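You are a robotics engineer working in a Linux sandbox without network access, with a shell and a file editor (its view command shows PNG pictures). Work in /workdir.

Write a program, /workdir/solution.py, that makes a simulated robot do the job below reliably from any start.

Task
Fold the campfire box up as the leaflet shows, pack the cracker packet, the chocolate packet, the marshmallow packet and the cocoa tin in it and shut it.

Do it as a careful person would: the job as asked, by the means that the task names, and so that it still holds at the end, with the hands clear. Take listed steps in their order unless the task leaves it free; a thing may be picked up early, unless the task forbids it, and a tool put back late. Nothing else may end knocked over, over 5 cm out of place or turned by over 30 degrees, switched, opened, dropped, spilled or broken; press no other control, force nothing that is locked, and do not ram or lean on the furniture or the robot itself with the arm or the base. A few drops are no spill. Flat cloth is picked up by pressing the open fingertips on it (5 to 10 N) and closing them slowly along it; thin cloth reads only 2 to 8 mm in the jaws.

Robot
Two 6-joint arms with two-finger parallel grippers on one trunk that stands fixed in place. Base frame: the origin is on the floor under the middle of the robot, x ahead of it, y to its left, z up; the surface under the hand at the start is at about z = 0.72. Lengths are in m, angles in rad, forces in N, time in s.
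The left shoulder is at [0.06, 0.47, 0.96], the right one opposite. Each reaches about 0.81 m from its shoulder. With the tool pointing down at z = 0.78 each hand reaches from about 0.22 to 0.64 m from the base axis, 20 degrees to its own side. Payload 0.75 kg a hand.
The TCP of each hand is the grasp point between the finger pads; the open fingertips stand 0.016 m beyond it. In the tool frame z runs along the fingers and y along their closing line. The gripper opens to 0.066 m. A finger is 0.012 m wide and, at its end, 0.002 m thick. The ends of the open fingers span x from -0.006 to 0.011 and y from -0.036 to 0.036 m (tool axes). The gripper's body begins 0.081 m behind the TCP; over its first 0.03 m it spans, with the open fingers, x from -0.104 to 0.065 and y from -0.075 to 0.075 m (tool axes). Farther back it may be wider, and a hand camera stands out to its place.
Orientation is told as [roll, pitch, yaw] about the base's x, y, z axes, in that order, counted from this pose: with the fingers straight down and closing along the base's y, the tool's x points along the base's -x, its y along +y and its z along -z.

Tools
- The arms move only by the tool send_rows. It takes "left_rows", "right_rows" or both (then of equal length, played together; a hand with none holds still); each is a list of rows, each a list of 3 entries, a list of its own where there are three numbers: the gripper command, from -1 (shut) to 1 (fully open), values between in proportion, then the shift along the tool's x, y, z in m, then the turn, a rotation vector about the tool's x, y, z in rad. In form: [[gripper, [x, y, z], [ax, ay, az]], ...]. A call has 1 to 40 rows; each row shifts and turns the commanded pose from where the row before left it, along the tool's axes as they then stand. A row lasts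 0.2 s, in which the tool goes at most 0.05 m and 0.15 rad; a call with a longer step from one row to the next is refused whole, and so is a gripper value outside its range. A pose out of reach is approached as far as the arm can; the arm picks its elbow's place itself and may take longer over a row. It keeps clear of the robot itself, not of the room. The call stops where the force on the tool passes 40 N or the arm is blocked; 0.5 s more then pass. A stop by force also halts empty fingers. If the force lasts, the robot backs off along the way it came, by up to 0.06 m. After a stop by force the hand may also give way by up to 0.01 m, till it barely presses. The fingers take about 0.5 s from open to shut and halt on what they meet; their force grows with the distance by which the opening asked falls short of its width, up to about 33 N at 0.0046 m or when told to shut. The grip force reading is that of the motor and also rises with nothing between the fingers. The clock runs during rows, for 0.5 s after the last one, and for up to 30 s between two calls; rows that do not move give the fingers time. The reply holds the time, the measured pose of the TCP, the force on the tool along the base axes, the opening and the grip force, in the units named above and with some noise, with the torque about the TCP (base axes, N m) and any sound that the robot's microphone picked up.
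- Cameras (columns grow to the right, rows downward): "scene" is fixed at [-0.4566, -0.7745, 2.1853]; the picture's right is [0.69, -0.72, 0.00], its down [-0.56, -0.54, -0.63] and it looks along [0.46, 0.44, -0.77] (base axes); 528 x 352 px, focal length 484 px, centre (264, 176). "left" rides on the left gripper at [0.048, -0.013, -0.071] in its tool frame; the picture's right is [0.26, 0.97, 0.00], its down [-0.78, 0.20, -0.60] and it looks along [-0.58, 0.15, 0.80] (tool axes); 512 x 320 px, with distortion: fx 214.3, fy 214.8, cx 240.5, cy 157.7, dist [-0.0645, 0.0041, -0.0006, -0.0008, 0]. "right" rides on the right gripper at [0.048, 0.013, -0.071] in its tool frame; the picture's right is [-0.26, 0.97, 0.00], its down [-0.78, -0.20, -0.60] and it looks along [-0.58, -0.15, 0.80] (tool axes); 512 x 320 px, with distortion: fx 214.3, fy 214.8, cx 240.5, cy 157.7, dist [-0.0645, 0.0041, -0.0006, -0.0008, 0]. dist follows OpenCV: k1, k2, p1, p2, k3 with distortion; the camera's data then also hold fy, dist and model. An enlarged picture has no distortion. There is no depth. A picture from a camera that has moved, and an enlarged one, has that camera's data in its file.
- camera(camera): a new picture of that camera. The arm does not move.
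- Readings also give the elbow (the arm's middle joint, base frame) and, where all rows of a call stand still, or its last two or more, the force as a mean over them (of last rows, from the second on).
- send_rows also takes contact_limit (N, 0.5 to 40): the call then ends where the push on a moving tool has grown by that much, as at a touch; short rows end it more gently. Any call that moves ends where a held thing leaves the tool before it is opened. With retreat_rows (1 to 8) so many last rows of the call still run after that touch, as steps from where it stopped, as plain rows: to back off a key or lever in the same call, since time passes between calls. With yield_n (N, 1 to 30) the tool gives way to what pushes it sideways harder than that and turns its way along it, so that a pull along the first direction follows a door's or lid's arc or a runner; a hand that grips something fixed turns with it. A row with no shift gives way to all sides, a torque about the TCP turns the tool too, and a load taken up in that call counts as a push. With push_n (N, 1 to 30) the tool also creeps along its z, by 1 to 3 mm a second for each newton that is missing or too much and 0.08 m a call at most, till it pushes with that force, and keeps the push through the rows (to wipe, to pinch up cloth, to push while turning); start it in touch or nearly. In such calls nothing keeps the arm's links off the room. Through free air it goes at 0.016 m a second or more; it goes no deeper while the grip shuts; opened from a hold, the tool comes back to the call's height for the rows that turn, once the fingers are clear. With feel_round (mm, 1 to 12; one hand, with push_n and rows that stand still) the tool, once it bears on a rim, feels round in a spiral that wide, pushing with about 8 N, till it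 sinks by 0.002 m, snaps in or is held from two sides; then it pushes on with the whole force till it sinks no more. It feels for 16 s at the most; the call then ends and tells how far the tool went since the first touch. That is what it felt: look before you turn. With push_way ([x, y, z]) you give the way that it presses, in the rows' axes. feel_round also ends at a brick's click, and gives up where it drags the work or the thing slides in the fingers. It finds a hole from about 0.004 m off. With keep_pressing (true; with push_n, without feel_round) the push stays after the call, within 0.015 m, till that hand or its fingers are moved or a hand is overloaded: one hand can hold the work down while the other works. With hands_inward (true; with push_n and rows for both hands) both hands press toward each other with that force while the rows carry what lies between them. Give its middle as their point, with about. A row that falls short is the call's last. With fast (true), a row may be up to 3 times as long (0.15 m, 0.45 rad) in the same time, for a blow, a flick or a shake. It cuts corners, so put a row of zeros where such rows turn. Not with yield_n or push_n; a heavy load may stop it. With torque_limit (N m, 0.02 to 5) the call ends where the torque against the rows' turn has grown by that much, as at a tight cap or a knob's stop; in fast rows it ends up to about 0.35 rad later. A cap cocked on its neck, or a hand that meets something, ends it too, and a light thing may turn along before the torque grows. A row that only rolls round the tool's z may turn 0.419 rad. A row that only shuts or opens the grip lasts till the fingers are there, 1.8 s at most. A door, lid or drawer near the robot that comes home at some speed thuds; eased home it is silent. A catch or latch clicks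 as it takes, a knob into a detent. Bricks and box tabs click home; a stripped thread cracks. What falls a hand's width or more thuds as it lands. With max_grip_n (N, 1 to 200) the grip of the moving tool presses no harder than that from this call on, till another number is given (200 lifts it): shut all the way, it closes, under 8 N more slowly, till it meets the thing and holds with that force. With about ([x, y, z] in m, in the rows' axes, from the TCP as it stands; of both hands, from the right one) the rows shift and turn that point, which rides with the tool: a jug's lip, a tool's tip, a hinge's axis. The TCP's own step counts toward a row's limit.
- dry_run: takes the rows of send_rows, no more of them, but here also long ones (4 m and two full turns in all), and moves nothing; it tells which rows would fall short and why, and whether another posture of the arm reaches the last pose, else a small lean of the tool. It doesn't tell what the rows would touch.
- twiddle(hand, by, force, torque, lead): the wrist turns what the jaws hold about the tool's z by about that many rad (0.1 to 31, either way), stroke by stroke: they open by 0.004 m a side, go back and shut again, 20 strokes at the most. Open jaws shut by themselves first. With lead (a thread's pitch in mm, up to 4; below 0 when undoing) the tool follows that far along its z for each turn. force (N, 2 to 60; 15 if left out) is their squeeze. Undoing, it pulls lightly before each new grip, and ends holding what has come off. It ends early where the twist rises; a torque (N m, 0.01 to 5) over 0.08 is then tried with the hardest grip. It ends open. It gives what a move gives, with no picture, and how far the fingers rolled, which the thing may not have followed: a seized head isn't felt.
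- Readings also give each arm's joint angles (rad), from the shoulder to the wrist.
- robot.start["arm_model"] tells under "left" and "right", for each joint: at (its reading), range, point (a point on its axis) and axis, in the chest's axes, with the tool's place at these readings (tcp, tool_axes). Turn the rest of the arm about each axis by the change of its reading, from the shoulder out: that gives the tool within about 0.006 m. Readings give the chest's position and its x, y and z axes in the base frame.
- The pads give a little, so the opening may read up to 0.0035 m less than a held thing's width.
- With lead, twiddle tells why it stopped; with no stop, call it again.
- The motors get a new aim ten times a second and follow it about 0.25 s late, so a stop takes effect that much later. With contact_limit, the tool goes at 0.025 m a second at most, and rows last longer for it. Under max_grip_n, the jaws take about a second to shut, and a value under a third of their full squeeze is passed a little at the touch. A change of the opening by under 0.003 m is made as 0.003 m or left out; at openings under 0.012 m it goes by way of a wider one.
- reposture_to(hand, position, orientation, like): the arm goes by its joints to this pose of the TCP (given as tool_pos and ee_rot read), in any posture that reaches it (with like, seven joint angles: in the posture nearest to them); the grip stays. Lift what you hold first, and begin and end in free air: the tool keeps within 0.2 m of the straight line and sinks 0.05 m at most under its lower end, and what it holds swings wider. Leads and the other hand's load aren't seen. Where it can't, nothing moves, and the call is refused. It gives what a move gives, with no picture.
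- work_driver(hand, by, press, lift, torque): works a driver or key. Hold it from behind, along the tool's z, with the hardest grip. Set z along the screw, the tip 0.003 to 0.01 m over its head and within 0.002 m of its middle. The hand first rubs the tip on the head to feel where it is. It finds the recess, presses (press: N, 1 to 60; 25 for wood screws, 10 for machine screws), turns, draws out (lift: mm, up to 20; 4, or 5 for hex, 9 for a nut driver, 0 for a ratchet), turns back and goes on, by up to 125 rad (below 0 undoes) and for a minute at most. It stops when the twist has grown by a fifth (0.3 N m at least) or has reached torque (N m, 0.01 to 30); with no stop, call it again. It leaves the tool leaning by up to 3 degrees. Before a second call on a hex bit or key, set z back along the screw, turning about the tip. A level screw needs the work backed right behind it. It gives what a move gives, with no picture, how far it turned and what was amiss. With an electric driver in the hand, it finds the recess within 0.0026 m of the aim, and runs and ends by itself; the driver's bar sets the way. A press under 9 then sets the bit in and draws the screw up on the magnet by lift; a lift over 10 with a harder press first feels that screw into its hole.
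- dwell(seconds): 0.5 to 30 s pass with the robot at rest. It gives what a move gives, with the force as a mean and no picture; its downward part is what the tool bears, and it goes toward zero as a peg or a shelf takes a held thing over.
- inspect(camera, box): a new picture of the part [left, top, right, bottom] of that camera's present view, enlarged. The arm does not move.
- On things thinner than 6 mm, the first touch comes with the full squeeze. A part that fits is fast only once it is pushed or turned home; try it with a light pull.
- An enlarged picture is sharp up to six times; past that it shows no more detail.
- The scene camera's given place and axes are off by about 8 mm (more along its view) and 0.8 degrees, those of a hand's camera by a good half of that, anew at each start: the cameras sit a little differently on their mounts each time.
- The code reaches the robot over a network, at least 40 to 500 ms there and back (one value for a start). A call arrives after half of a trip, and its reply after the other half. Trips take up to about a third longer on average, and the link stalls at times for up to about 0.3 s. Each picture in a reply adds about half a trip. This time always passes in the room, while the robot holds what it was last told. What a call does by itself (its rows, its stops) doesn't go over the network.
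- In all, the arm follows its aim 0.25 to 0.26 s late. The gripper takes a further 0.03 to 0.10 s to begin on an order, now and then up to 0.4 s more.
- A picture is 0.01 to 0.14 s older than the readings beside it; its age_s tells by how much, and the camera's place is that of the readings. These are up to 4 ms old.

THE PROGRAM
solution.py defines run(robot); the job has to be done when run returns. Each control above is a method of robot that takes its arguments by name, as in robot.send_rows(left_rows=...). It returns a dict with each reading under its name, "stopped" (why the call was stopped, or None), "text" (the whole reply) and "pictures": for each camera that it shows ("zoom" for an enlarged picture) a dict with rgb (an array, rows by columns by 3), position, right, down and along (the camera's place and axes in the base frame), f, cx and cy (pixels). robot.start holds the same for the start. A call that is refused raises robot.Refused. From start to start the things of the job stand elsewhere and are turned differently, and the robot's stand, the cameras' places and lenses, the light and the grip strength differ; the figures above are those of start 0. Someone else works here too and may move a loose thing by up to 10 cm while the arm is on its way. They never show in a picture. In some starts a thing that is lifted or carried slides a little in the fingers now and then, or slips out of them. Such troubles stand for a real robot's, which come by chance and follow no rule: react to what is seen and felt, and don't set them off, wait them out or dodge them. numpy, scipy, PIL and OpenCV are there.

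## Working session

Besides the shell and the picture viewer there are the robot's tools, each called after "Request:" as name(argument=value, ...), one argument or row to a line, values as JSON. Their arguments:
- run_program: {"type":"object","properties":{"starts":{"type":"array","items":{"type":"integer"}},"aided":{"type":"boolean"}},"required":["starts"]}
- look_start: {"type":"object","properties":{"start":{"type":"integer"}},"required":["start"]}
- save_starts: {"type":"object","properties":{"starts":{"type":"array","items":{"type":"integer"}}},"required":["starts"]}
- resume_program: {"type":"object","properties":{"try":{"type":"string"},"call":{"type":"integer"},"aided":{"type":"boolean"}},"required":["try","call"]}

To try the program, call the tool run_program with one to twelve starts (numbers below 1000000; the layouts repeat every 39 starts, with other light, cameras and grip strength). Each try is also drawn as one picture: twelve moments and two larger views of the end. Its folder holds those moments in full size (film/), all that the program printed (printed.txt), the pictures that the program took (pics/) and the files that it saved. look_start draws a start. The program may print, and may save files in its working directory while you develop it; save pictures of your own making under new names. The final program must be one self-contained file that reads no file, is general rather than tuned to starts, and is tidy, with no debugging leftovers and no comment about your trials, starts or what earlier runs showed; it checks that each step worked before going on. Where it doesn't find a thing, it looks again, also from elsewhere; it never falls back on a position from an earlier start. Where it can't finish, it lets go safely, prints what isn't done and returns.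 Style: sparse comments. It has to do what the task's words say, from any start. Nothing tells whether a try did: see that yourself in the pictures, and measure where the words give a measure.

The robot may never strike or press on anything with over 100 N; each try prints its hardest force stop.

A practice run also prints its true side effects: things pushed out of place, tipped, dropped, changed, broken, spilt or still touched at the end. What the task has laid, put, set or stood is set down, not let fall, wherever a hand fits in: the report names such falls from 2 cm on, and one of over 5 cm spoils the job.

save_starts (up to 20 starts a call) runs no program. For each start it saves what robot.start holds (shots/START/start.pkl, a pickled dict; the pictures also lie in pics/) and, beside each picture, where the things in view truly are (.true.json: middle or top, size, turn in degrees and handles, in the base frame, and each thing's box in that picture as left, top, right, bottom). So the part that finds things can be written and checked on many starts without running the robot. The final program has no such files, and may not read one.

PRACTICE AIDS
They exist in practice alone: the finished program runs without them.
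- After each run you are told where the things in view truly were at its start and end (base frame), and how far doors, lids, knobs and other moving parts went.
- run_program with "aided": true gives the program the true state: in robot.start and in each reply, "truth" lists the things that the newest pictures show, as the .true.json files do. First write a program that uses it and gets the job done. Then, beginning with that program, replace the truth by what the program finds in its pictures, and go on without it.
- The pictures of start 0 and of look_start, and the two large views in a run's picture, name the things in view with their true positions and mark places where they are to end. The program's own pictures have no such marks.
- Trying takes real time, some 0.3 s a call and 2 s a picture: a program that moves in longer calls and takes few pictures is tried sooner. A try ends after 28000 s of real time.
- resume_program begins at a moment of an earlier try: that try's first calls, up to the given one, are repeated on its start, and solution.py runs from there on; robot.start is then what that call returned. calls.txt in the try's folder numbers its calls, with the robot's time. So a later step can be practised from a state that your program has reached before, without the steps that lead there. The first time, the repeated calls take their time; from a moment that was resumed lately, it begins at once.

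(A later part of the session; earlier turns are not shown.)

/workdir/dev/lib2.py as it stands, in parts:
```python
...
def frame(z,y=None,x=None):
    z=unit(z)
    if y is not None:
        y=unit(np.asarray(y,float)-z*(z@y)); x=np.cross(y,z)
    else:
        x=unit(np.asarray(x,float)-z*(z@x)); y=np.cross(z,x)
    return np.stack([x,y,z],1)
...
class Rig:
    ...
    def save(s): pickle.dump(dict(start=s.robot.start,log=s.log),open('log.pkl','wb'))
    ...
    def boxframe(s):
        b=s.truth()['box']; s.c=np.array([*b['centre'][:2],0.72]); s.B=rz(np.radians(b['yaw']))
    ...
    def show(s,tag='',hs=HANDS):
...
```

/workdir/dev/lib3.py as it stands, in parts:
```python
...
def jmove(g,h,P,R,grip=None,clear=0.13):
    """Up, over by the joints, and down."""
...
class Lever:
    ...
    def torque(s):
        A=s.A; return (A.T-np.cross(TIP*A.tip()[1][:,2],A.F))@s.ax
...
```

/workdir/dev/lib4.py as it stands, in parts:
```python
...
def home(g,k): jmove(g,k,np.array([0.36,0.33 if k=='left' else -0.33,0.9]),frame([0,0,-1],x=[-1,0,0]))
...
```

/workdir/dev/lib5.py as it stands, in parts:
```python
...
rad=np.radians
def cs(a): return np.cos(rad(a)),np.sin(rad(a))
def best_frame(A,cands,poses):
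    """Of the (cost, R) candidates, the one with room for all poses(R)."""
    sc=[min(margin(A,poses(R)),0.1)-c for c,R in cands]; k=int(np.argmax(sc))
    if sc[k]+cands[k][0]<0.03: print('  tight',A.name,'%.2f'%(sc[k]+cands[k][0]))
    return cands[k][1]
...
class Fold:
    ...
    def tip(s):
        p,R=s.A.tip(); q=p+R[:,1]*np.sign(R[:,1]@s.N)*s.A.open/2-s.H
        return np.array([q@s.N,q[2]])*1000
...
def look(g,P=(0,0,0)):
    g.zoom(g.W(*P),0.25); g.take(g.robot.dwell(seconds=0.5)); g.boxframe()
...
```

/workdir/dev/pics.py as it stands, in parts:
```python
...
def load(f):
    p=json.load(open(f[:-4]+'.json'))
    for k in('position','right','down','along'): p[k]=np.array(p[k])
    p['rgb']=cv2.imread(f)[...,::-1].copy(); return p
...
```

```bash
cd /workdir
cat > dev/lib6.py <<'E'
from lib5 import *
class Lev:
    def __init__(s,g,h,hinge,n,L):
        s.g=g; s.h=h; s.A=A=g.arm[h]; s.N=N=g.B@np.array([*n,0.]); s.ax=np.cross(N,UP); s.H=g.W(*hinge,0); s.L=L; s.ff=0; s.drag=0
        def poses(R):
            s.R0=R; return [(*s.pose(L+10,0,-7,62,'B')[:2],0.066)]+[(*s.pose(-12,3,p,D)[:2],D/1000) for p,D in ((0,62),(15,62),(30,62),(46,62),(20,3),(48,3))]
        s.R0=best_frame(A,[(0.002*abs(l)+0.004*abs(A.K.ik(s.H,R)[5]),R) for l in (0,8,-8,16,-16,24,-24,32,-32) for sg in (1,-1) for R in [frame(s.ax*np.sin(rad(l))-UP*np.cos(rad(l)),x=s.ax*sg)]],poses)
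        s.lean=np.degrees(np.arcsin(s.R0[:,2]@s.ax))
    def pose(s,u,z,psi,D,about='A',grip=None):
        Q=rv(s.ax*rad(psi))
        return s.H+(s.N*u+UP*z+Q@s.N*D/2*(1 if about=='A' else -1))/1000,Q@s.R0,D/33-1 if grip is None else grip,-UP*s.ff-s.N*s.drag
    tips=Lever.tips; torque=Lever.torque; show=Lever.show
    def go(s,*p,N=None,**k):
        s.g.go(**{s.h:list(p)},**k)
        if N: s.ff=float(np.clip(s.ff+0.6*(N-s.A.F[2]),4,36))
    def seat(s,N,S,push=6):
        L=s.L; D=min(64,L+15); psi=-7; B=lambda u,z:s.pose(u,z,psi,D,'B')
        jmove(s.g,s.h,*B(L+10,22)[:3]); s.g.robot.camera(camera=s.h); z=8
        while z>-10:
            s.go(B(L+10,z),v=0.005)
            if s.tips()[1][1]-z>1.2: break
            z-=2.5
        z=s.tips()[1][1]; s.ff=3; s.go(B(L-push,z),v=0.004); u=s.tips()[1][0]; s.show('aligned')
        s.ff=N*0.7
        for k in range(2): s.go(B(u,z),N=N)
        T=[s.torque()]
        while T[-1]>max(-0.5,max(T)-0.6) and psi<8:
            psi+=0.8; s.go(B(u,z),N=N); T.append(s.torque())
        s.level=s.psi=psi; s.ua=u-D*cs(psi)[0]; s.za=z-D*cs(psi)[1]; s.show('level')
        s.go(s.pose(s.ua,s.za,psi,D,grip=-1),N=N,opt=dict(max_grip_n=S)); s.show('seated')
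        s.ua=s.tips()[0][0]
        return s.A.open*1000>L+2
    def at(s,psi,D=None,grip=-1): return s.pose(s.ua,s.za,psi,s.A.open*1000 if D is None else D,grip=grip)
    def roll(s,to,N,step=12,least=0):
        for p in np.linspace(s.psi,to,int(np.ceil(abs(to-s.psi)/step))+1)[1:]:
            s.go(s.at(p),N=N,w=0.06); s.psi=p; s.show(' roll')
            if s.A.open*1000<least: return False
        return True
    def release(s,q):
        D=s.A.open*1000; p=max(s.psi-15,q); s.ff=min(s.ff,8); s.drag=0
        s.go(s.at(s.psi),s.at(p),*[s.at(p,d,None) for d in np.linspace(D,66,int((66-D)/5)+2)[1:]],s.at(q,66,None),w=0.1); s.psi=q; s.show('REST')
    def squeeze(s,N,to):
        s.ff=N*0.7; s.go(s.at(s.psi,66,None),N=N); D=66
        for k in range(12):
            o=s.A.open*1000; stuck=o>D+2.5
            if o<7 or stuck and s.psi>=to: break
            p=min(to,s.psi+10) if stuck else s.psi
            ds=np.maximum(0,o-np.array([3,6,9])*(0.5 if stuck else 1)); D=o-5 if stuck else ds[-1]
            s.go(*[s.at(s.psi+(p-s.psi)*(i+1)/3,d,-1 if stuck else None) for i,d in enumerate(ds)],N=N,opt=dict(max_grip_n=15)); s.psi=p; s.show('  cl')
        return s.A.open<0.012
    def run(s,N=24,S=11,drag=4):
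        print('== lean %.0f'%s.lean)
        if not s.seat(N,S): return False
        s.drag=drag; s.roll(s.level+44,N,least=s.L-8)
        for k in range(3):
            s.release(s.level+3)
            if s.squeeze(18,40): break
        else: return False
        s.go(s.at(s.psi),opt=dict(max_grip_n=200)); s.roll(s.level+46,10,20); s.release(5); return True
    def off(s):
        s.ff=0; s.drag=0; p,R=s.A.tip(); s.go((p,R,None,np.zeros(3)),(p+UP*0.07,R))
E
cat > solution.py <<'E'
import sys,os; sys.path.insert(0,'/workdir/dev')
from lib6 import *
def run(robot):
    try: job(robot)
    except RuntimeError as e: print('ERR',e)
def job(robot):
    var=int(os.getcwd().split('start')[-1])//39
    g=Rig(robot); g.boxframe(); home(g,'right')
    ops=[('left',(-91.5,30),(-1,0),50),('right',(91.5,-55),(1,0),50)] if var==0 else [('left',(0,299.5),(0,1),42),('left',(87,235),(1,0),42),('left',(-87,235),(-1,0),42)]
    for op in ops:
        V=Lev(g,*op); print(V.run()); V.off(); home(g,op[0]); look(g)
    g.save()
E
```

```text
(no output)
```

Request:
run_program(
  starts=[2,41],
  aided=true,
)

```text
start 2: the program ran to its end; ended at 29 s after 21 calls; force stops 1, the hardest at 40 N; side effects: none; picture: runs/040_start2/film.png
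truly, at the start (base frame, m): campfire box middle [0.41, -0.009, 0.721], turned -7.0 degrees; cracker packet middle [0.58, -0.298, 0.734], turned 128.0 degrees; campfire box inside top [0.411, -0.008, 0.723], turned -7.0 degrees; chocolate packet middle [0.45, -0.364, 0.729], turned -122.0 degrees; marshmallow packet middle [0.596, 0.399, 0.734], turned -98.0 degrees; cocoa tin middle [0.402, 0.413, 0.734], turned 51.0 degrees; campfire box lid flap middle [0.448, 0.309, 0.721], turned to 0.0 degrees (shut 90.0, open 0.0); campfire box lid middle [0.436, 0.207, 0.721], turned to 0.0 degrees (shut 90.0, open 0.0); campfire box left lid wing middle [0.331, 0.223, 0.721], turned to 0.0 degrees (shut 90.0, open 0.0); campfire box left front ear middle [0.282, -0.107, 0.721], turned to -0.0 degrees (shut 90.0, open 0.0); campfire box right lid wing middle [0.542, 0.198, 0.721], turned to 0.0 degrees (shut 90.0, open 0.0); campfire box wall top middle [0.394, -0.149, 0.721], turned to -0.0 degrees (shut 90.0, open 0.0); campfire box front wall middle [0.398, -0.12, 0.721], turned to -0.0 degrees (shut 90.0, open 0.0); campfire box inner wall middle [0.391, -0.176, 0.721], turned to -0.0 degrees (shut 90.0, open 0.0); campfire box back wall middle [0.423, 0.102, 0.721], turned to -0.0 degrees (shut 90.0, open 0.0); campfire box left side middle [0.295, 0.004, 0.721], turned to 0.0 degrees (shut 90.0, open 0.0)
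truly, at the end (base frame, m): campfire box middle [0.402, -0.012, 0.721], turned -8.0 degrees; cracker packet middle [0.58, -0.298, 0.734], turned 128.0 degrees; campfire box inside top [0.403, -0.011, 0.723], turned -8.0 degrees; chocolate packet middle [0.45, -0.364, 0.729], turned -122.0 degrees; marshmallow packet middle [0.596, 0.399, 0.734], turned -98.0 degrees; campfire box left side middle [0.287, 0.004, 0.723], turned to 3.8 degrees (shut 90.0, open 0.0); campfire box left back ear middle [0.302, 0.114, 0.723], turned to 0.0 degrees (shut 90.0, open 0.0); campfire box back wall middle [0.418, 0.099, 0.722], turned to 0.0 degrees (shut 90.0, open 0.0); campfire box left front ear middle [0.272, -0.108, 0.723], turned to 0.0 degrees (shut 90.0, open 0.0); campfire box left lid wing middle [0.327, 0.222, 0.722], turned to 0.0 degrees (shut 90.0, open 0.0); campfire box front wall middle [0.387, -0.123, 0.722], turned to 0.0 degrees (shut 90.0, open 0.0); campfire box lid middle [0.432, 0.204, 0.722], turned to -0.0 degrees (shut 90.0, open 0.0); campfire box wall top middle [0.383, -0.151, 0.722], turned to 0.0 degrees (shut 90.0, open 0.0); campfire box right side middle [0.518, -0.028, 0.722], turned to 0.0 degrees (shut 90.0, open 0.0); campfire box right back ear middle [0.533, 0.082, 0.722], turned to 0.0 degrees (shut 90.0, open 0.0); campfire box inner wall middle [0.38, -0.179, 0.722], turned to -0.0 degrees (shut 90.0, open 0.0)
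truly, parts that move: campfire box lid flap turns from 90 (shut) to 0 (open) degrees: 0 at the start, 0 to 0 on the way, 0 at the end; campfire box lid turns from 90 (shut) to 0 (open) degrees: 0 at the start, 0 to 0 on the way, -0 at the end; campfire box left lid wing turns from 90 (shut) to 0 (open) degrees: 0 at the start, 0 to 0 on the way, 0 at the end; campfire box left front ear turns from 90 (shut) to 0 (open) degrees: -0 at the start, -0 to -0 on the way, 0 at the end; campfire box right lid wing turns from 90 (shut) to 0 (open) degrees: 0 at the start, 0 to 0 on the way, 0 at the end; campfire box wall top turns from 90 (shut) to 0 (open) degrees: -0 at the start, -0 to -0 on the way, 0 at the end; campfire box front wall turns from 90 (shut) to 0 (open) degrees: -0 at the start, -0 to -0 on the way, 0 at the end; campfire box inner wall turns from 90 (shut) to 0 (open) degrees: -0 at the start, -0 to -0 on the way, -0 at the end

start 41: the program ran to its end; ended at 70 s after 49 calls; force stops 0; side effects: campfire lid is still touched; campfire flap is still touched; picture: runs/040_start41/film.png
truly, at the start (base frame, m): campfire box middle [0.41, -0.009, 0.721], turned -7.0 degrees; cracker packet middle [0.58, -0.298, 0.734], turned 128.0 degrees; campfire box inside top [0.411, -0.008, 0.723], turned -7.0 degrees; chocolate packet middle [0.45, -0.364, 0.729], turned -122.0 degrees; marshmallow packet middle [0.596, 0.399, 0.734], turned -98.0 degrees; cocoa tin middle [0.402, 0.413, 0.734], turned 51.0 degrees; campfire box inner wall middle [0.391, -0.176, 0.721], turned to -0.0 degrees (shut 90.0, open 0.0); campfire box wall top middle [0.394, -0.149, 0.721], turned to -0.0 degrees (shut 90.0, open 0.0); campfire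 box front wall middle [0.398, -0.12, 0.721], turned to -0.0 degrees (shut 90.0, open 0.0); campfire box left lid wing middle [0.331, 0.223, 0.721], turned to 0.0 degrees (shut 90.0, open 0.0); campfire box lid middle [0.436, 0.207, 0.721], turned to 0.0 degrees (shut 90.0, open 0.0); campfire box back wall middle [0.423, 0.102, 0.721], turned to -0.0 degrees (shut 90.0, open 0.0); campfire box left back ear middle [0.308, 0.115, 0.721], turned to 0.0 degrees (shut 90.0, open 0.0); campfire box left front ear middle [0.282, -0.107, 0.721], turned to -0.0 degrees (shut 90.0, open 0.0); campfire box right front ear middle [0.513, -0.135, 0.721], turned to -0.0 degrees (shut 90.0, open 0.0); campfire box lid flap middle [0.448, 0.309, 0.721], turned to 0.0 degrees (shut 90.0, open 0.0)
truly, at the end (base frame, m): campfire box middle [0.407, -0.011, 0.722], turned -8.0 degrees; cracker packet middle [0.58, -0.298, 0.734], turned 128.0 degrees; campfire box inside top [0.407, -0.009, 0.723], turned -8.0 degrees; chocolate packet middle [0.45, -0.364, 0.729], turned -122.0 degrees; marshmallow packet middle [0.596, 0.399, 0.734], turned -98.0 degrees; cocoa tin middle [0.402, 0.413, 0.734], turned 51.0 degrees; campfire box lid flap middle [0.448, 0.294, 0.741], turned to 68.2 degrees (shut 90.0, open 0.0); campfire box lid middle [0.436, 0.206, 0.721], turned to -0.0 degrees (shut 90.0, open 0.0); campfire box left lid wing middle [0.331, 0.223, 0.722], turned to 0.1 degrees (shut 90.0, open 0.0); campfire box right lid wing middle [0.542, 0.195, 0.722], turned to 0.1 degrees (shut 90.0, open 0.0); campfire box back wall middle [0.422, 0.1, 0.721], turned to -0.0 degrees (shut 90.0, open 0.0); campfire box left back ear middle [0.306, 0.115, 0.722], turned to 0.0 degrees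 (shut 90.0, open 0.0); campfire box right back ear middle [0.537, 0.084, 0.722], turned to 0.0 degrees (shut 90.0, open 0.0); campfire box inner wall middle [0.384, -0.177, 0.722], turned to 0.0 degrees (shut 90.0, open 0.0); campfire box wall top middle [0.388, -0.15, 0.722], turned to 0.0 degrees (shut 90.0, open 0.0); campfire box front wall middle [0.392, -0.121, 0.722], turned to 0.0 degrees (shut 90.0, open 0.0)
truly, parts that move: campfire box inner wall turns from 90 (shut) to 0 (open) degrees: -0 at the start, -0 to -0 on the way, 0 at the end; campfire box wall top turns from 90 (shut) to 0 (open) degrees: -0 at the start, -0 to -0 on the way, 0 at the end; campfire box front wall turns from 90 (shut) to 0 (open) degrees: -0 at the start, -0 to -0 on the way, 0 at the end; campfire box left lid wing turns from 90 (shut) to 0 (open) degrees: 0 at the start, 0 to 0.1 on the way, 0.1 at the end; campfire box lid turns from 90 (shut) to 0 (open) degrees: 0 at the start, -0.3 to 0 on the way, -0 at the end; campfire box back wall turns from 90 (shut) to 0 (open) degrees: -0 at the start, -0 to 0.1 on the way, -0 at the end; campfire box left back ear turns from 90 (shut) to 0 (open) degrees: 0 at the start, 0 to 0 on the way, 0 at the end; campfire box left front ear turns from 90 (shut) to 0 (open) degrees: -0 at the start, -0 to -0 on the way, -0 at the end
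```

```bash
cd /workdir; for d in $(ls -d runs/* | tail -2); do echo == $d; cat $d/out.txt; done
```

```text
== runs/040_start2
  tight left 0.01
== lean -32
15 aligned A -5.5 10.4 Bz 3.9 psi -5.7 o66.0 S0 F 12 12 16 T 0.34  b 0
24 level A -4.1 3.8 Bz 3.4 psi -0.3 o65.0 S0 F 1 -4 24 T 0.14  b 0
25 seated A 3.6 3.8 Bz 3.3 psi -0.5 o57.1 S4 F 4 1 27 T 0.09  b 6
26  roll A 6.4 4.1 Bz 9.3 psi 6.0 o49.2 S9 F 7 -1 24 T -0.86 ls=6 b 8
28  roll A 6.5 4.7 Bz 18.8 psi 16.9 o48.6 S8 F 15 6 34 T -1.12 ls=17 b 8
  NOTE ['stopped in row 3 (left hand): the force on the tool passed its limit at 40 N (the readings are from after the stop); the commanded pose is now the measured one']
ERR stopped
== runs/040_start41
== lean 0
13 aligned A -3.9 6.1 Bz -0.1 psi -6.2 o58.0 S2 F 10 -15 19 T 0.43  b 0
19 level A -2.9 3.0 Bz -0.1 psi -3.2 o56.8 S0 F 3 -9 26 T -0.56  b 0
20 seated A -2.6 2.6 Bz 0.2 psi -3.1 o44.7 S10 F -1 -8 23 T -0.60  b 0
22  roll A -2.4 2.9 Bz 8.8 psi 7.7 o44.2 S10 F 8 -13 27 T -0.86 lf=12 b 0
24  roll A -2.5 2.7 Bz 16.6 psi 18.6 o43.5 S9 F 9 -15 29 T -0.84 lf=24 b 0
25  roll A -2.7 3.0 Bz 24.0 psi 29.4 o42.8 S10 F 11 -14 29 T -0.79 lf=35 b 0
27  roll A 1.0 3.3 Bz 28.6 psi 40.6 o38.8 S10 F 10 -11 24 T -0.62 lf=44 b -1
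31 REST A -2.2 3.6 Bz 4.0 psi 0.3 o66.0 S0 F -2 9 2 T -0.08 lf=17 b -4
33   cl A -0.6 3.0 Bz 2.8 psi -0.1 o57.0 S0 F 2 -4 21 T -0.67 lf=14 b -3
34   cl A -0.7 3.0 Bz 2.8 psi -0.2 o47.9 S0 F 2 -5 20 T -0.46 lf=14 b -3
36   cl A -0.5 2.9 Bz 2.9 psi 0.0 o39.4 S3 F 1 -2 21 T -0.30 lf=13 b -3
37   cl A -0.7 2.9 Bz 2.9 psi 0.0 o39.3 S14 F 4 -5 20 T -0.44 lf=13 b -3
38   cl A -0.8 3.0 Bz 9.6 psi 9.7 o39.3 S15 F 4 -7 20 T -0.56 lf=23 b -3
40   cl A -1.2 2.9 Bz 16.1 psi 19.6 o39.3 S14 F 5 -6 20 T -0.64 lf=33 b -3
41   cl A -1.5 3.1 Bz 22.6 psi 29.9 o39.1 S15 F 7 -8 20 T -0.64 lf=43 b -3
42   cl A -1.3 3.4 Bz 28.2 psi 40.0 o38.6 S15 F 5 -9 21 T -0.63 lf=53 b -3
46 REST A -3.9 3.1 Bz 3.5 psi 0.3 o66.0 S0 F -2 9 2 T -0.09 lf=24 b -4
48   cl A -2.9 3.1 Bz 2.9 psi -0.1 o57.3 S0 F 2 -2 18 T -0.66 lf=24 b -3
49   cl A -2.9 2.7 Bz 2.7 psi -0.1 o48.1 S0 F 1 -2 21 T -0.60 lf=24 b -3
51   cl A -2.6 2.7 Bz 2.7 psi -0.0 o39.1 S0 F 3 -4 18 T -0.51 lf=24 b -3
52   cl A -3.0 2.7 Bz 2.7 psi -0.1 o38.1 S15 F 3 -5 22 T -0.42 lf=24 b -3
54   cl A -2.2 2.9 Bz 9.2 psi 9.8 o37.1 S15 F 2 -5 22 T -0.45 lf=34 b -3
55   cl A -2.0 3.1 Bz 15.4 psi 19.7 o36.6 S13 F 4 -8 20 T -0.61 lf=44 b -3
56   cl A -2.4 2.8 Bz 20.8 psi 29.6 o36.4 S15 F 5 -9 22 T -0.68 lf=54 b -3
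58   cl A -2.4 3.1 Bz 26.1 psi 39.8 o35.9 S13 F 4 -9 21 T -0.60 lf=64 b -3
61 REST A -4.0 3.1 Bz 3.3 psi 0.1 o66.0 S0 F -3 8 2 T -0.05 lf=31 b -4
64   cl A -3.1 2.8 Bz 2.6 psi -0.1 o57.3 S0 F 2 -5 20 T -0.66 lf=31 b -3
65   cl A -3.0 2.7 Bz 2.7 psi -0.1 o48.3 S0 F 1 -5 18 T -0.56 lf=31 b -3
66   cl A -3.2 2.8 Bz 2.8 psi 0.0 o39.8 S0 F 1 -5 19 T -0.48 lf=31 b -3
67   cl A -2.5 2.7 Bz 2.7 psi -0.1 o31.6 S5 F 1 -4 20 T -0.43 lf=39 b -3
68   cl A -2.5 2.7 Bz 2.7 psi -0.1 o23.0 S5 F 2 -6 18 T -0.45 lf=54 b -3
  NOTE ['stopped in row 3 (left hand): the held thing left the tool; the commanded pose is now the measured one']
ERR stopped
```

```bash
cd /workdir
cat dev/pics.py dev/mont.py; ls runs/040_start2/pics runs/040_start41/pics runs/039_start41/pics runs/011_start2/pics; cat runs/040_start2/pics/*left.json | tail -1 | head -c 900
python3 - <<'E'
from PIL import Image
import glob
fs=[sorted(glob.glob('/workdir/runs/040_start2/pics/*left.png'))[-1],sorted(glob.glob('/workdir/runs/040_start41/pics/*left.png'))[-1],sorted(glob.glob('/workdir/runs/039_start41/pics/*right.png'))[-1],sorted(glob.glob('/workdir/runs/039_start2/pics/*left.png'))[-1]]
m=Image.new('RGB',(1024,640))
for i,f in enumerate(fs): m.paste(Image.open(f),(i%2*512,i//2*320))
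m.save('/tmp/m.png')
E
```

```text
import json,glob,os,numpy as np,cv2
def rundir(n):
    if '_' in str(n): return '/workdir/runs/%03d_start%s'%(int(n.split('_')[0]),n.split('_')[1])
    runs=sorted(glob.glob('/workdir/runs/*'),key=lambda p:int(os.path.basename(p).split('_')[0]))
    return runs[-1] if n=='-' else [r for r in runs if int(os.path.basename(r).split('_')[0])==int(n)][0]
def load(f):
    p=json.load(open(f[:-4]+'.json'))
    for k in('position','right','down','along'): p[k]=np.array(p[k])
    p['rgb']=cv2.imread(f)[...,::-1].copy(); return p
def proj(p,P):
    P=np.asarray(P)-p['position']; d=P@p['along']; x=P@p['right']/d; y=P@p['down']/d
    if 'dist' in p:
        k1,k2,p1,p2,k3=p['dist']; r=x*x+y*y; s=1+k1*r+k2*r*r
        x,y=x*s+2*p1*x*y+p2*(r+2*x*x),y*s+p1*(r+2*y*y)+2*p2*x*y
    return np.stack([x*p['f']+p['cx'],y*p.get('fy',p['f'])+p['cy']],-1)
def plane(p,o,a,b,ra,rb,res):
    A,B=np.meshgrid(np.arange(*ra,res),np.arange(*rb,res))
    uv=proj(p,o+A[...,None]*a+B[...,None]*b).astype('f4')
    return cv2.remap(p['rgb'],uv[...,0],uv[...,1],cv2.INTER_LINEAR)
def grid(im,ra,rb,res,step=0.01,lab=2):
    ov=im.copy()
    for k in range(int(np.ceil(ra[0]/step)),int(ra[1]/step)+1):
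        c=int(round((k*step-ra[0])/res)); cv2.line(ov,(c,0),(c,im.shape[0]),(255,255,255),1)
        if k%lab==0: cv2.putText(im,'%d'%round(k*step*1000),(c-8,10),0,0.35,(255,255,0)); cv2.putText(ov,'%d'%round(k*step*1000),(c-8,10),0,0.35,(255,255,0))
    for k in range(int(np.ceil(rb[0]/step)),int(rb[1]/step)+1):
        c=int(round((k*step-rb[0])/res)); cv2.line(ov,(0,c),(im.shape[1],c),(255,255,255),1)
        if k%lab==0: cv2.putText(im,'%d'%round(k*step*1000),(0,c+4),0,0.35,(255,255,0)); cv2.putText(ov,'%d'%round(k*step*1000),(0,c+4),0,0.35,(255,255,0))
    return cv2.addWeighted(im,0.8,ov,0.2,0)
#!/usr/bin/env python3
import sys,glob,os
from PIL import Image, ImageDraw
a=sys.argv[1:]
runs=sorted(glob.glob('/workdir/runs/*'),key=lambda p:int(os.path.basename(p).split('_')[0]))
d='/workdir/runs/%03d_start%s'%(int(a[0].split('_')[0]),a[0].split('_')[1]) if '_' in a[0] else runs[-1] if a[0]=='-' else [r for r in runs if int(os.path.basename(r).split('_')[0])==int(a[0])][0]
pat=a[1] if len(a)>1 else 'pics/*.png'
cols=int(a[2]) if len(a)>2 else 3
fs=[]
for p in pat.split(','): fs+=sorted(glob.glob(d+'/'+p))
fs=[f for f in fs if not os.path.basename(f).startswith('000_')]
if len(a)>3: fs=eval('fs['+a[3]+']')
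sc=float(a[4]) if len(a)>4 else 1
ims=[Image.open(f).convert('RGB') for f in fs]
ims=[m.resize((int(m.width*sc),int(m.height*sc))) for m in ims]
w=max(m.width for m in ims);h=max(m.height for m in ims)
W=Image.new('RGB',(w*cols,h*((len(ims)+cols-1)//cols)))
for i,m in enumerate(ims):
    ImageDraw.Draw(m).text((3,3),os.path.basename(fs[i]),fill=(255,255,0))
    W.paste(m,(w*(i%cols),h*(i//cols)))
W.save('/tmp/m.png'); print(d,len(fs),W.size)
runs/011_start2/pics:
000_left.json
000_left.png
000_right.json
000_right.png
000_scene.json
000_scene.png
006_left.json
006_left.png
011_left.json
011_left.png
016_left.json
016_left.png
021_left.json
021_left.png
026_left.json
026_left.png
031_left.json
031_left.png
036_left.json
036_left.png
041_left.json
041_left.png
046_left.json
046_left.png
051_left.json
051_left.png
056_left.json
056_left.png
061_left.json
061_left.png
073_right.json
073_right.png
078_right.json
078_right.png
083_right.json
083_right.png
087_right.json
087_right.png
092_right.json
092_right.png
097_right.json
097_right.png
102_right.json
102_right.png
106_right.json
106_right.png
111_right.json
111_right.png
116_right.json
116_right.png
120_right.json
120_right.png
125_right.json
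125_right.png

runs/039_start41/pics:
000_left.json
000_left.png
000_right.json
000_right.png
000_scene.json
000_scene.png
011_right.json
011_right.png
038_zoom.json
038_zoom.png
050_left.json
050_left.png

runs/040_start2/pics:
000_left.json
000_left.png
000_right.json
000_right.png
000_scene.json
000_scene.png
004_left.json
004_left.png

runs/040_start41/pics:
000_left.json
000_left.png
000_right.json
000_right.png
000_scene.json
000_scene.png
004_left.json
004_left.png
{"position": [0.3891, 0.2532, 1.0383], "right": [-0.2538, 0.9672, 0.0103], "down": [0.7852, 0.1999, 0.586], "along": [0.5648, 0.1568, -0.8103], "f": 214.3, "cx": 240.5, "cy": 157.7, "fy": 214.8, "dist": [-0.0645, 0.0041, -0.0006, -0.0008, 0], "model": "radial", "age_s": 0.04}{"position": [0.2936, 0.039, 0.8439], "right": [-0.9949, -0.0989, 0.0221], "down": [-0.0969, 0.9925, 0.075], "along": [-0.0293, 0.0725, -0.9969], "f": 214.3, "cx": 240.5, "cy": 157.7, "fy": 214.8, "dist": [-0.0645, 0.0041, -0.0006, -0.0008, 0], "model": "radial", "age_s": 0.044}
```

View /tmp/m.png

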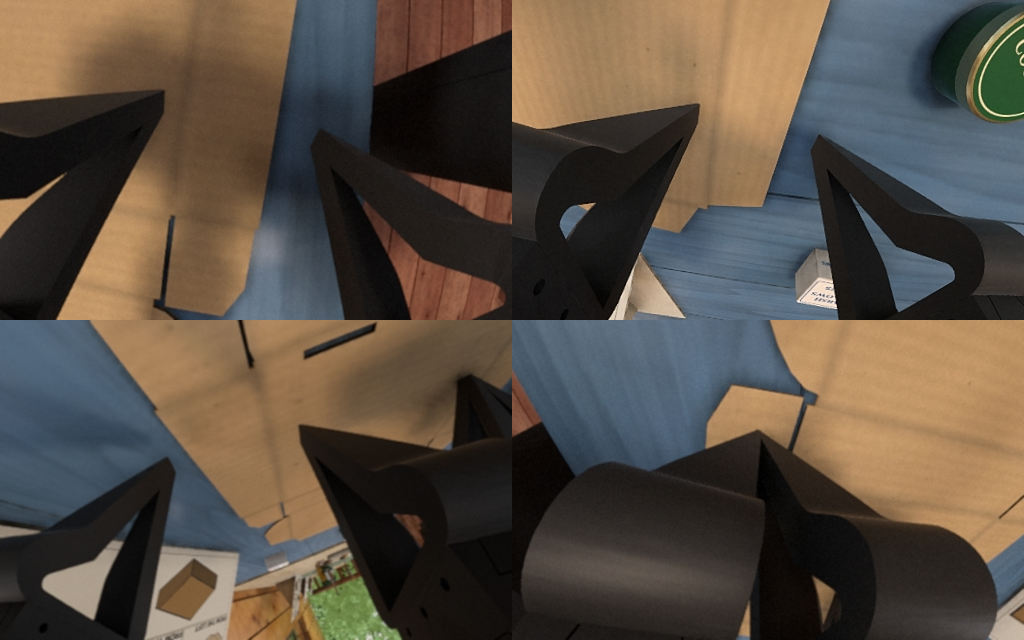

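```bash
cd /workdir; cat > /tmp/fs.py <<'E'
import pickle,numpy as np,cv2,json,glob
rows=[]
for h in ('left','right'):
    ims=[]
    for s in (0,3,7,12,20,30):
        p=pickle.load(open(f'shots/{s}/start.pkl','rb'))['pictures'][h]
        im=p['rgb'][60:190,110:390]; ims.append(cv2.resize((255*(im/255.)**0.6).astype('u1'),None,fx=1.8,fy=1.8,interpolation=cv2.INTER_CUBIC))
    rows+=[np.hstack(ims[:3]),np.hstack(ims[3:])]
cv2.imwrite('/tmp/m.png',np.vstack(rows)[...,::-1])
z=[];ch=[]
for s in range(39):
    t=json.load(open(glob.glob(f'shots/{s}/pics/*scene.true.json')[0]))['things']; z.append(t[0]['foot_top_z'][0] if 'foot_top_z' in t[0] else None)
    st=pickle.load(open(f'shots/{s}/start.pkl','rb')); ch.append(st['chest position']+st['chest axes'][0]+st['chest axes'][2])
print(set(z)); print(np.min(ch,0),np.max(ch,0)); print(st.keys()); print({k:(v if k!='rgb' else v.shape) for k,v in st['pictures']['left'].items()})
E
python3 /tmp/fs.py
```

```text
{0.72}
[-2.000e-04 -2.000e-04  9.597e-01  1.000e+00 -2.000e-04  0.000e+00
  0.000e+00  0.000e+00  1.000e+00] [2.000e-04 2.000e-04 9.602e-01 1.000e+00 0.000e+00 0.000e+00 0.000e+00
 0.000e+00 1.000e+00]
dict_keys(['stopped', 'text', 'clock', 'left_tool_pos', 'left_ee_rot', 'left_ft_force', 'left_torque', 'left_opening', 'left_finger_force', 'left_joint angles', 'left_elbow', 'right_tool_pos', 'right_ee_rot', 'right_ft_force', 'right_torque', 'right_opening', 'right_finger_force', 'right_joint angles', 'right_elbow', 'chest position', 'chest axes', 'pictures', 'arm_model'])
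{'position': array([0.3198, 0.185 , 1.0824]), 'right': array([-0.2518,  0.9677,  0.0148]), 'down': array([0.7836, 0.1949, 0.59  ]), 'along': array([ 0.568 ,  0.1602, -0.8073]), 'f': 214.3, 'cx': 240.5, 'cy': 157.7, 'fy': 214.8, 'dist': array([-0.0645,  0.0041, -0.0006, -0.0008,  0.    ]), 'model': 'radial', 'age_s': 0.049, 'rgb': (320, 512, 3)}
```

View /tmp/m.png

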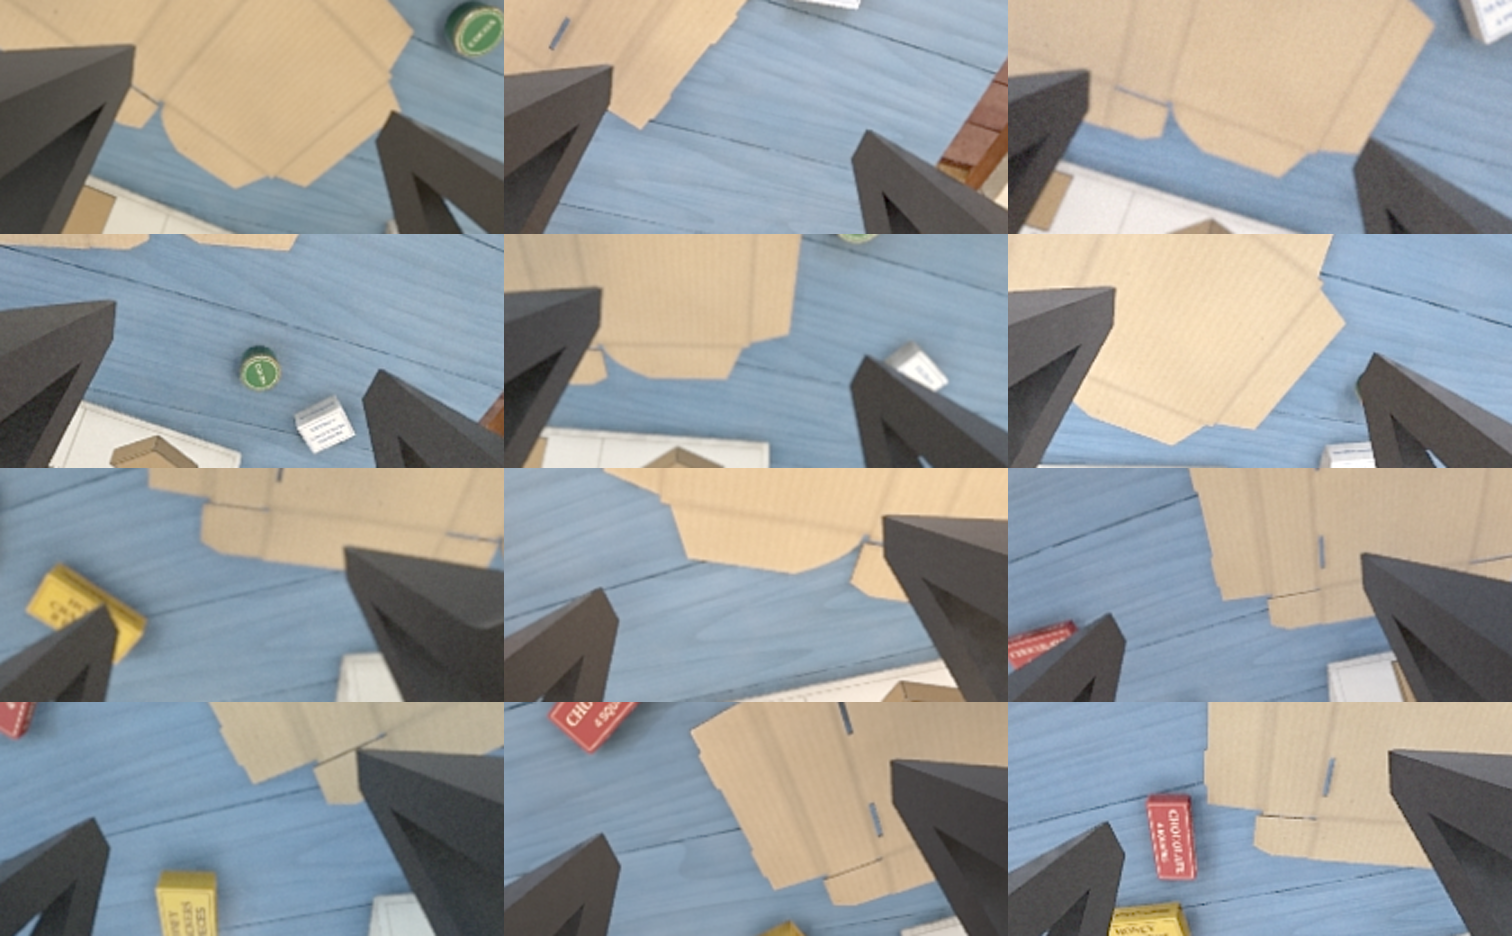

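```bash
mkdir -p /workdir/src; cd /workdir/src; cat > a_geo.py <<'E'
import cv2
import numpy as np
from scipy.spatial.transform import Rotation

HANDS = ('left', 'right')
TABLE = 0.72
UP = np.array([0, 0, 1.0])
DOWN_AXES = np.diag([-1.0, 1, -1])
TIP = 0.016
rad = np.radians


class Failed(Exception):
    pass


def rv(v):
    return cv2.Rodrigues(np.asarray(v, float))[0]


def rotvec(R):
    return Rotation.from_matrix(R).as_rotvec()


def ry(a):
    c, s = np.cos(a), np.sin(a)
    return np.array([[c, 0, s], [0, 1, 0], [-s, 0, c]])


def rz(a):
    c, s = np.cos(a), np.sin(a)
    return np.array([[c, -s, 0], [s, c, 0], [0, 0, 1]])


def cs(degrees):
    return np.cos(rad(degrees)), np.sin(rad(degrees))


def unit(v):
    v = np.asarray(v, float)
    return v / (np.linalg.norm(v, axis=-1, keepdims=True) + 1e-12)


def wrap(a):
    return (a + np.pi) % (2 * np.pi) - np.pi


def frame(z, x):
    z = unit(z)
    x = unit(np.asarray(x, float) - z * (z @ x))
    return np.stack([x, np.cross(z, x), z], 1)


UPPER, CRANK, FORE, HAND = 0.3, 0.0596, 0.3, 0.1997 + TIP
LOW = np.array([-3.05, -1.81, 0.035, -3.05, -1.83, -3.05])
HIGH = np.array([3.05, 1.22, 3.1, 3.05, 2.19, 3.05])


class Kin:
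    """Poses are those of the point between the fingertips."""

    def __init__(self, shoulder):
        self.S = np.array(shoulder, float)

    def chain(self, q):
        A0 = rz(q[0])
        A1 = A0 @ ry(q[1])
        A2 = A1 @ ry(q[2])
        A3 = A2 @ rz(q[3])
        R = A3 @ ry(q[4]) @ rz(q[5])
        elbow = self.S + A1 @ [CRANK, 0, UPPER]
        wrist = elbow + A2[:, 2] * FORE
        return (wrist + R[:, 2] * HAND, R, np.array([self.S, self.S, elbow, wrist, wrist, wrist]),
                np.array([UP, A0[:, 1], A0[:, 1], A2[:, 2], A3[:, 1], R[:, 2]]))

    def fk(self, q):
        return self.chain(q)[:2]

    def jac(self, q):
        p, _, points, axes = self.chain(q)
        return np.vstack([np.cross(axes, p - points).T, axes.T])

    def ik(self, p, R, near=None):
        w = p - R[:, 2] * HAND - self.S
        u, k = np.hypot(UPPER, CRANK), np.arctan2(CRANK, UPPER)
        e = np.arccos(np.clip((w @ w - u * u - FORE ** 2) / (2 * u * FORE), -1, 1))
        q0, q2 = np.arctan2(w[1], w[0]), e + k
        q1 = np.arctan2(np.hypot(w[0], w[1]), w[2]) - np.arctan2(FORE * np.sin(e), u + FORE * np.cos(e)) - k
        M = (rz(q0) @ ry(q1 + q2)).T @ R
        q = np.array([q0, q1, q2, np.arctan2(M[1, 2], M[0, 2]), np.arccos(np.clip(M[2, 2], -1, 1)),
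                      np.arctan2(M[2, 1], -M[2, 0])])
        if near is None:
            return q
        flipped = np.r_[q[:3], q[3] + np.pi, -q[4], q[5] + np.pi]
        return min((near + wrap(c - near) for c in (q, flipped)), key=lambda c: np.abs(c - near).sum())
E
cat > /tmp/ff.py <<'E'
import sys; sys.path.insert(0,'/workdir/src')
from a_geo import *
import pickle
from scipy.optimize import least_squares
def project(p,X):
    x,y=X[...,0]/X[...,2],X[...,1]/X[...,2]; k1,k2,p1,p2,_=p['dist']; r=x*x+y*y; s=1+k1*r+k2*r*r
    return np.stack([(x*s+2*p1*x*y+p2*(r+2*x*x))*p['f']+p['cx'],(y*s+p1*(r+2*y*y)+2*p2*x*y)*p['fy']+p['cy']],-1)
D=[]
for s in range(39):
    st=pickle.load(open(f'/workdir/shots/{s}/start.pkl','rb'))
    for h in HANDS:
        p=st['pictures'][h]; R=Rotation.from_euler('xyz',st[h+'_ee_rot']).as_matrix()@DOWN_AXES; tip=np.array(st[h+'_tool_pos'])+TIP*R[:,2]
        Rc=np.stack([p['right'],p['down'],p['along']],1)
        D.append(dict(p=p,h=h,M=Rc.T@R,t=Rc.T@(tip-p['position'])*1000,o=st[h+'_opening']*500,V=np.log(cv2.GaussianBlur(p['rgb'].max(2).astype('f4'),(0,0),0.7)+25)))
print(D[0]['M'].round(3),D[0]['t'].round(1),D[1]['t'].round(1),np.std([d['t'] for d in D[::2]],0))
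def segs(sh,d):
    out=[]
    for k,sg in enumerate((1,-1) if d['h']=='left' else (-1,1)):
        x1,x2,x3=sh[:3]; a,x4,y4=sh[3+3*k:6+3*k]; o=d['o']
        for A,B,n in (((x1,o,0),(x2,o,0),5),((x2,o,0),(x3,o,-25),8),((x1,o+a,0),(x4,o+y4,-25),8)):
            f=np.linspace(0.15,0.85,n)[:,None]; P=(np.array(A)*(1-f)+np.array(B)*f)*[1,sg,1]
            out.append((P,np.tile(unit((np.array(B)-A)*[1,sg,1]),(n,1)),np.tile([0,sg*(o+4),-14],(n,1))))
    return [np.vstack(x) for x in zip(*out)]
def pix(d,P,m): return project(d['p'],(P@d['M'].T+d['t']-m[:3])@rv(m[3:]/100))
def samp(V,uv): return cv2.remap(V,uv[...,0].astype('f4'),uv[...,1].astype('f4'),cv2.INTER_LINEAR,borderMode=cv2.BORDER_REPLICATE)
def geom(d,sh,m):
    P,T,I=segs(sh,d); uv=pix(d,P,m); t=unit(pix(d,P+T,m)-uv); n=t[:,::-1]*[1,-1]; n*=np.sign(((uv-pix(d,I,m))*n).sum(1))[:,None]; return uv,n
sh=np.array([6,-6,-14,2,14,12,2,14,12.]); ms=np.zeros((len(D),6))
for it,rng in enumerate((6,5,4,3,3)):
    obs=[]
    for i,d in enumerate(D):
        uv,n=geom(d,sh,ms[i])
        if it==0:
            g=np.stack(np.meshgrid(np.arange(-24,25),np.arange(-24,25)),-1).reshape(-1,1,2)
            for k in (0,1):
                sl=slice(21*k,21*k+21); sc=(samp(d['V'],uv[sl]+g+3*n[sl])-samp(d['V'],uv[sl]+g-3*n[sl])).clip(-1,0.5).mean(1); uv[sl]+=g[sc.argmax()]
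        ts=np.arange(-rng,rng+.01,0.25); pr=samp(np.exp(d['V']),uv[:,None]+ts[:,None]*n[:,None]); gr=pr[:,4:]-pr[:,:-4]; k=gr.argmax(1)
        obs.append((uv+n*ts[k+2][:,None],n,gr.max(1)>8))
    res=lambda i,sh,m:((pix(D[i],segs(sh,D[i])[0],m)-obs[i][0])*obs[i][1]).sum(1)*obs[i][2]
    for r in range(2):
        for i in range(len(D)): ms[i]=least_squares(lambda m:np.r_[res(i,sh,m)/0.7,m/[4,4,4,.8,.8,.8]],ms[i],loss='soft_l1').x
        ms[::2]-=ms[::2].mean(0); ms[1::2]-=ms[1::2].mean(0)
        sh=least_squares(lambda s:np.concatenate([res(i,s,ms[i]) for i in range(len(D))]),sh,loss='soft_l1').x
    e=[np.sqrt((res(i,sh,ms[i])**2).mean()) for i in range(len(D))]
    print(sh.round(1),ms.std(0).round(2),np.round([np.median(e),np.max(e)],2))
print(np.abs(ms).max(0).round(1))
ims=[]
for i in (0,1,14,15,np.argmax(e),np.argsort(e)[-2]):
    d=D[i]; im=cv2.resize(d['p']['rgb'],None,fx=2,fy=2,interpolation=cv2.INTER_CUBIC)
    for u in pix(d,segs(sh,d)[0],ms[i]): cv2.circle(im,tuple((u*2+.5).round().astype(int).tolist()),1,(255,0,0),-1)
    ims.append(im[140:400,200:780])
cv2.imwrite('/tmp/m.png',np.vstack([np.hstack(ims[k:k+2]) for k in (0,2,4)])[...,::-1])
E
time python3 /tmp/ff.py
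```

```text
[[ 0.255  0.967 -0.001]
 [-0.776  0.204 -0.597]
 [-0.577  0.153  0.802]] [ -0.7 -12.5  98.1] [ -0.7 -12.9  99.2] [0.9050663  0.73447983 0.63751597]
[ 7.2 -1.3 -6.2 10.8 12.4 20.3  8.4  7.6 38.5] [2.65 2.58 4.2  0.35 0.83 0.46] [1.43 1.98]
[ 7.2 -1.9 -6.8  8.2 11.8 20.5  5.1  2.9 49.1] [2.58 2.66 4.88 0.36 0.89 0.57] [1.46 2.18]
[ 6.6 -1.9 -6.8 10.1 12.5 17.9  8.1  2.3 46.8] [2.55 2.89 4.83 0.36 0.89 0.68] [1.43 1.88]
[ 6.4 -1.9 -6.8 10.9 12.9 16.4  8.8  0.6 50.6] [2.52 3.07 4.86 0.35 0.93 0.84] [1.31 1.63]
[ 6.6 -1.9 -6.8 10.3 13.1 15.4  8.4 -0.  51.9] [2.51 3.15 4.87 0.36 1.03 0.96] [1.29 1.61]
[ 7.5 10.3 12.6  0.8  3.3  2.6]
real	0m30.522s
user	0m33.380s
sys	0m0.480s
```

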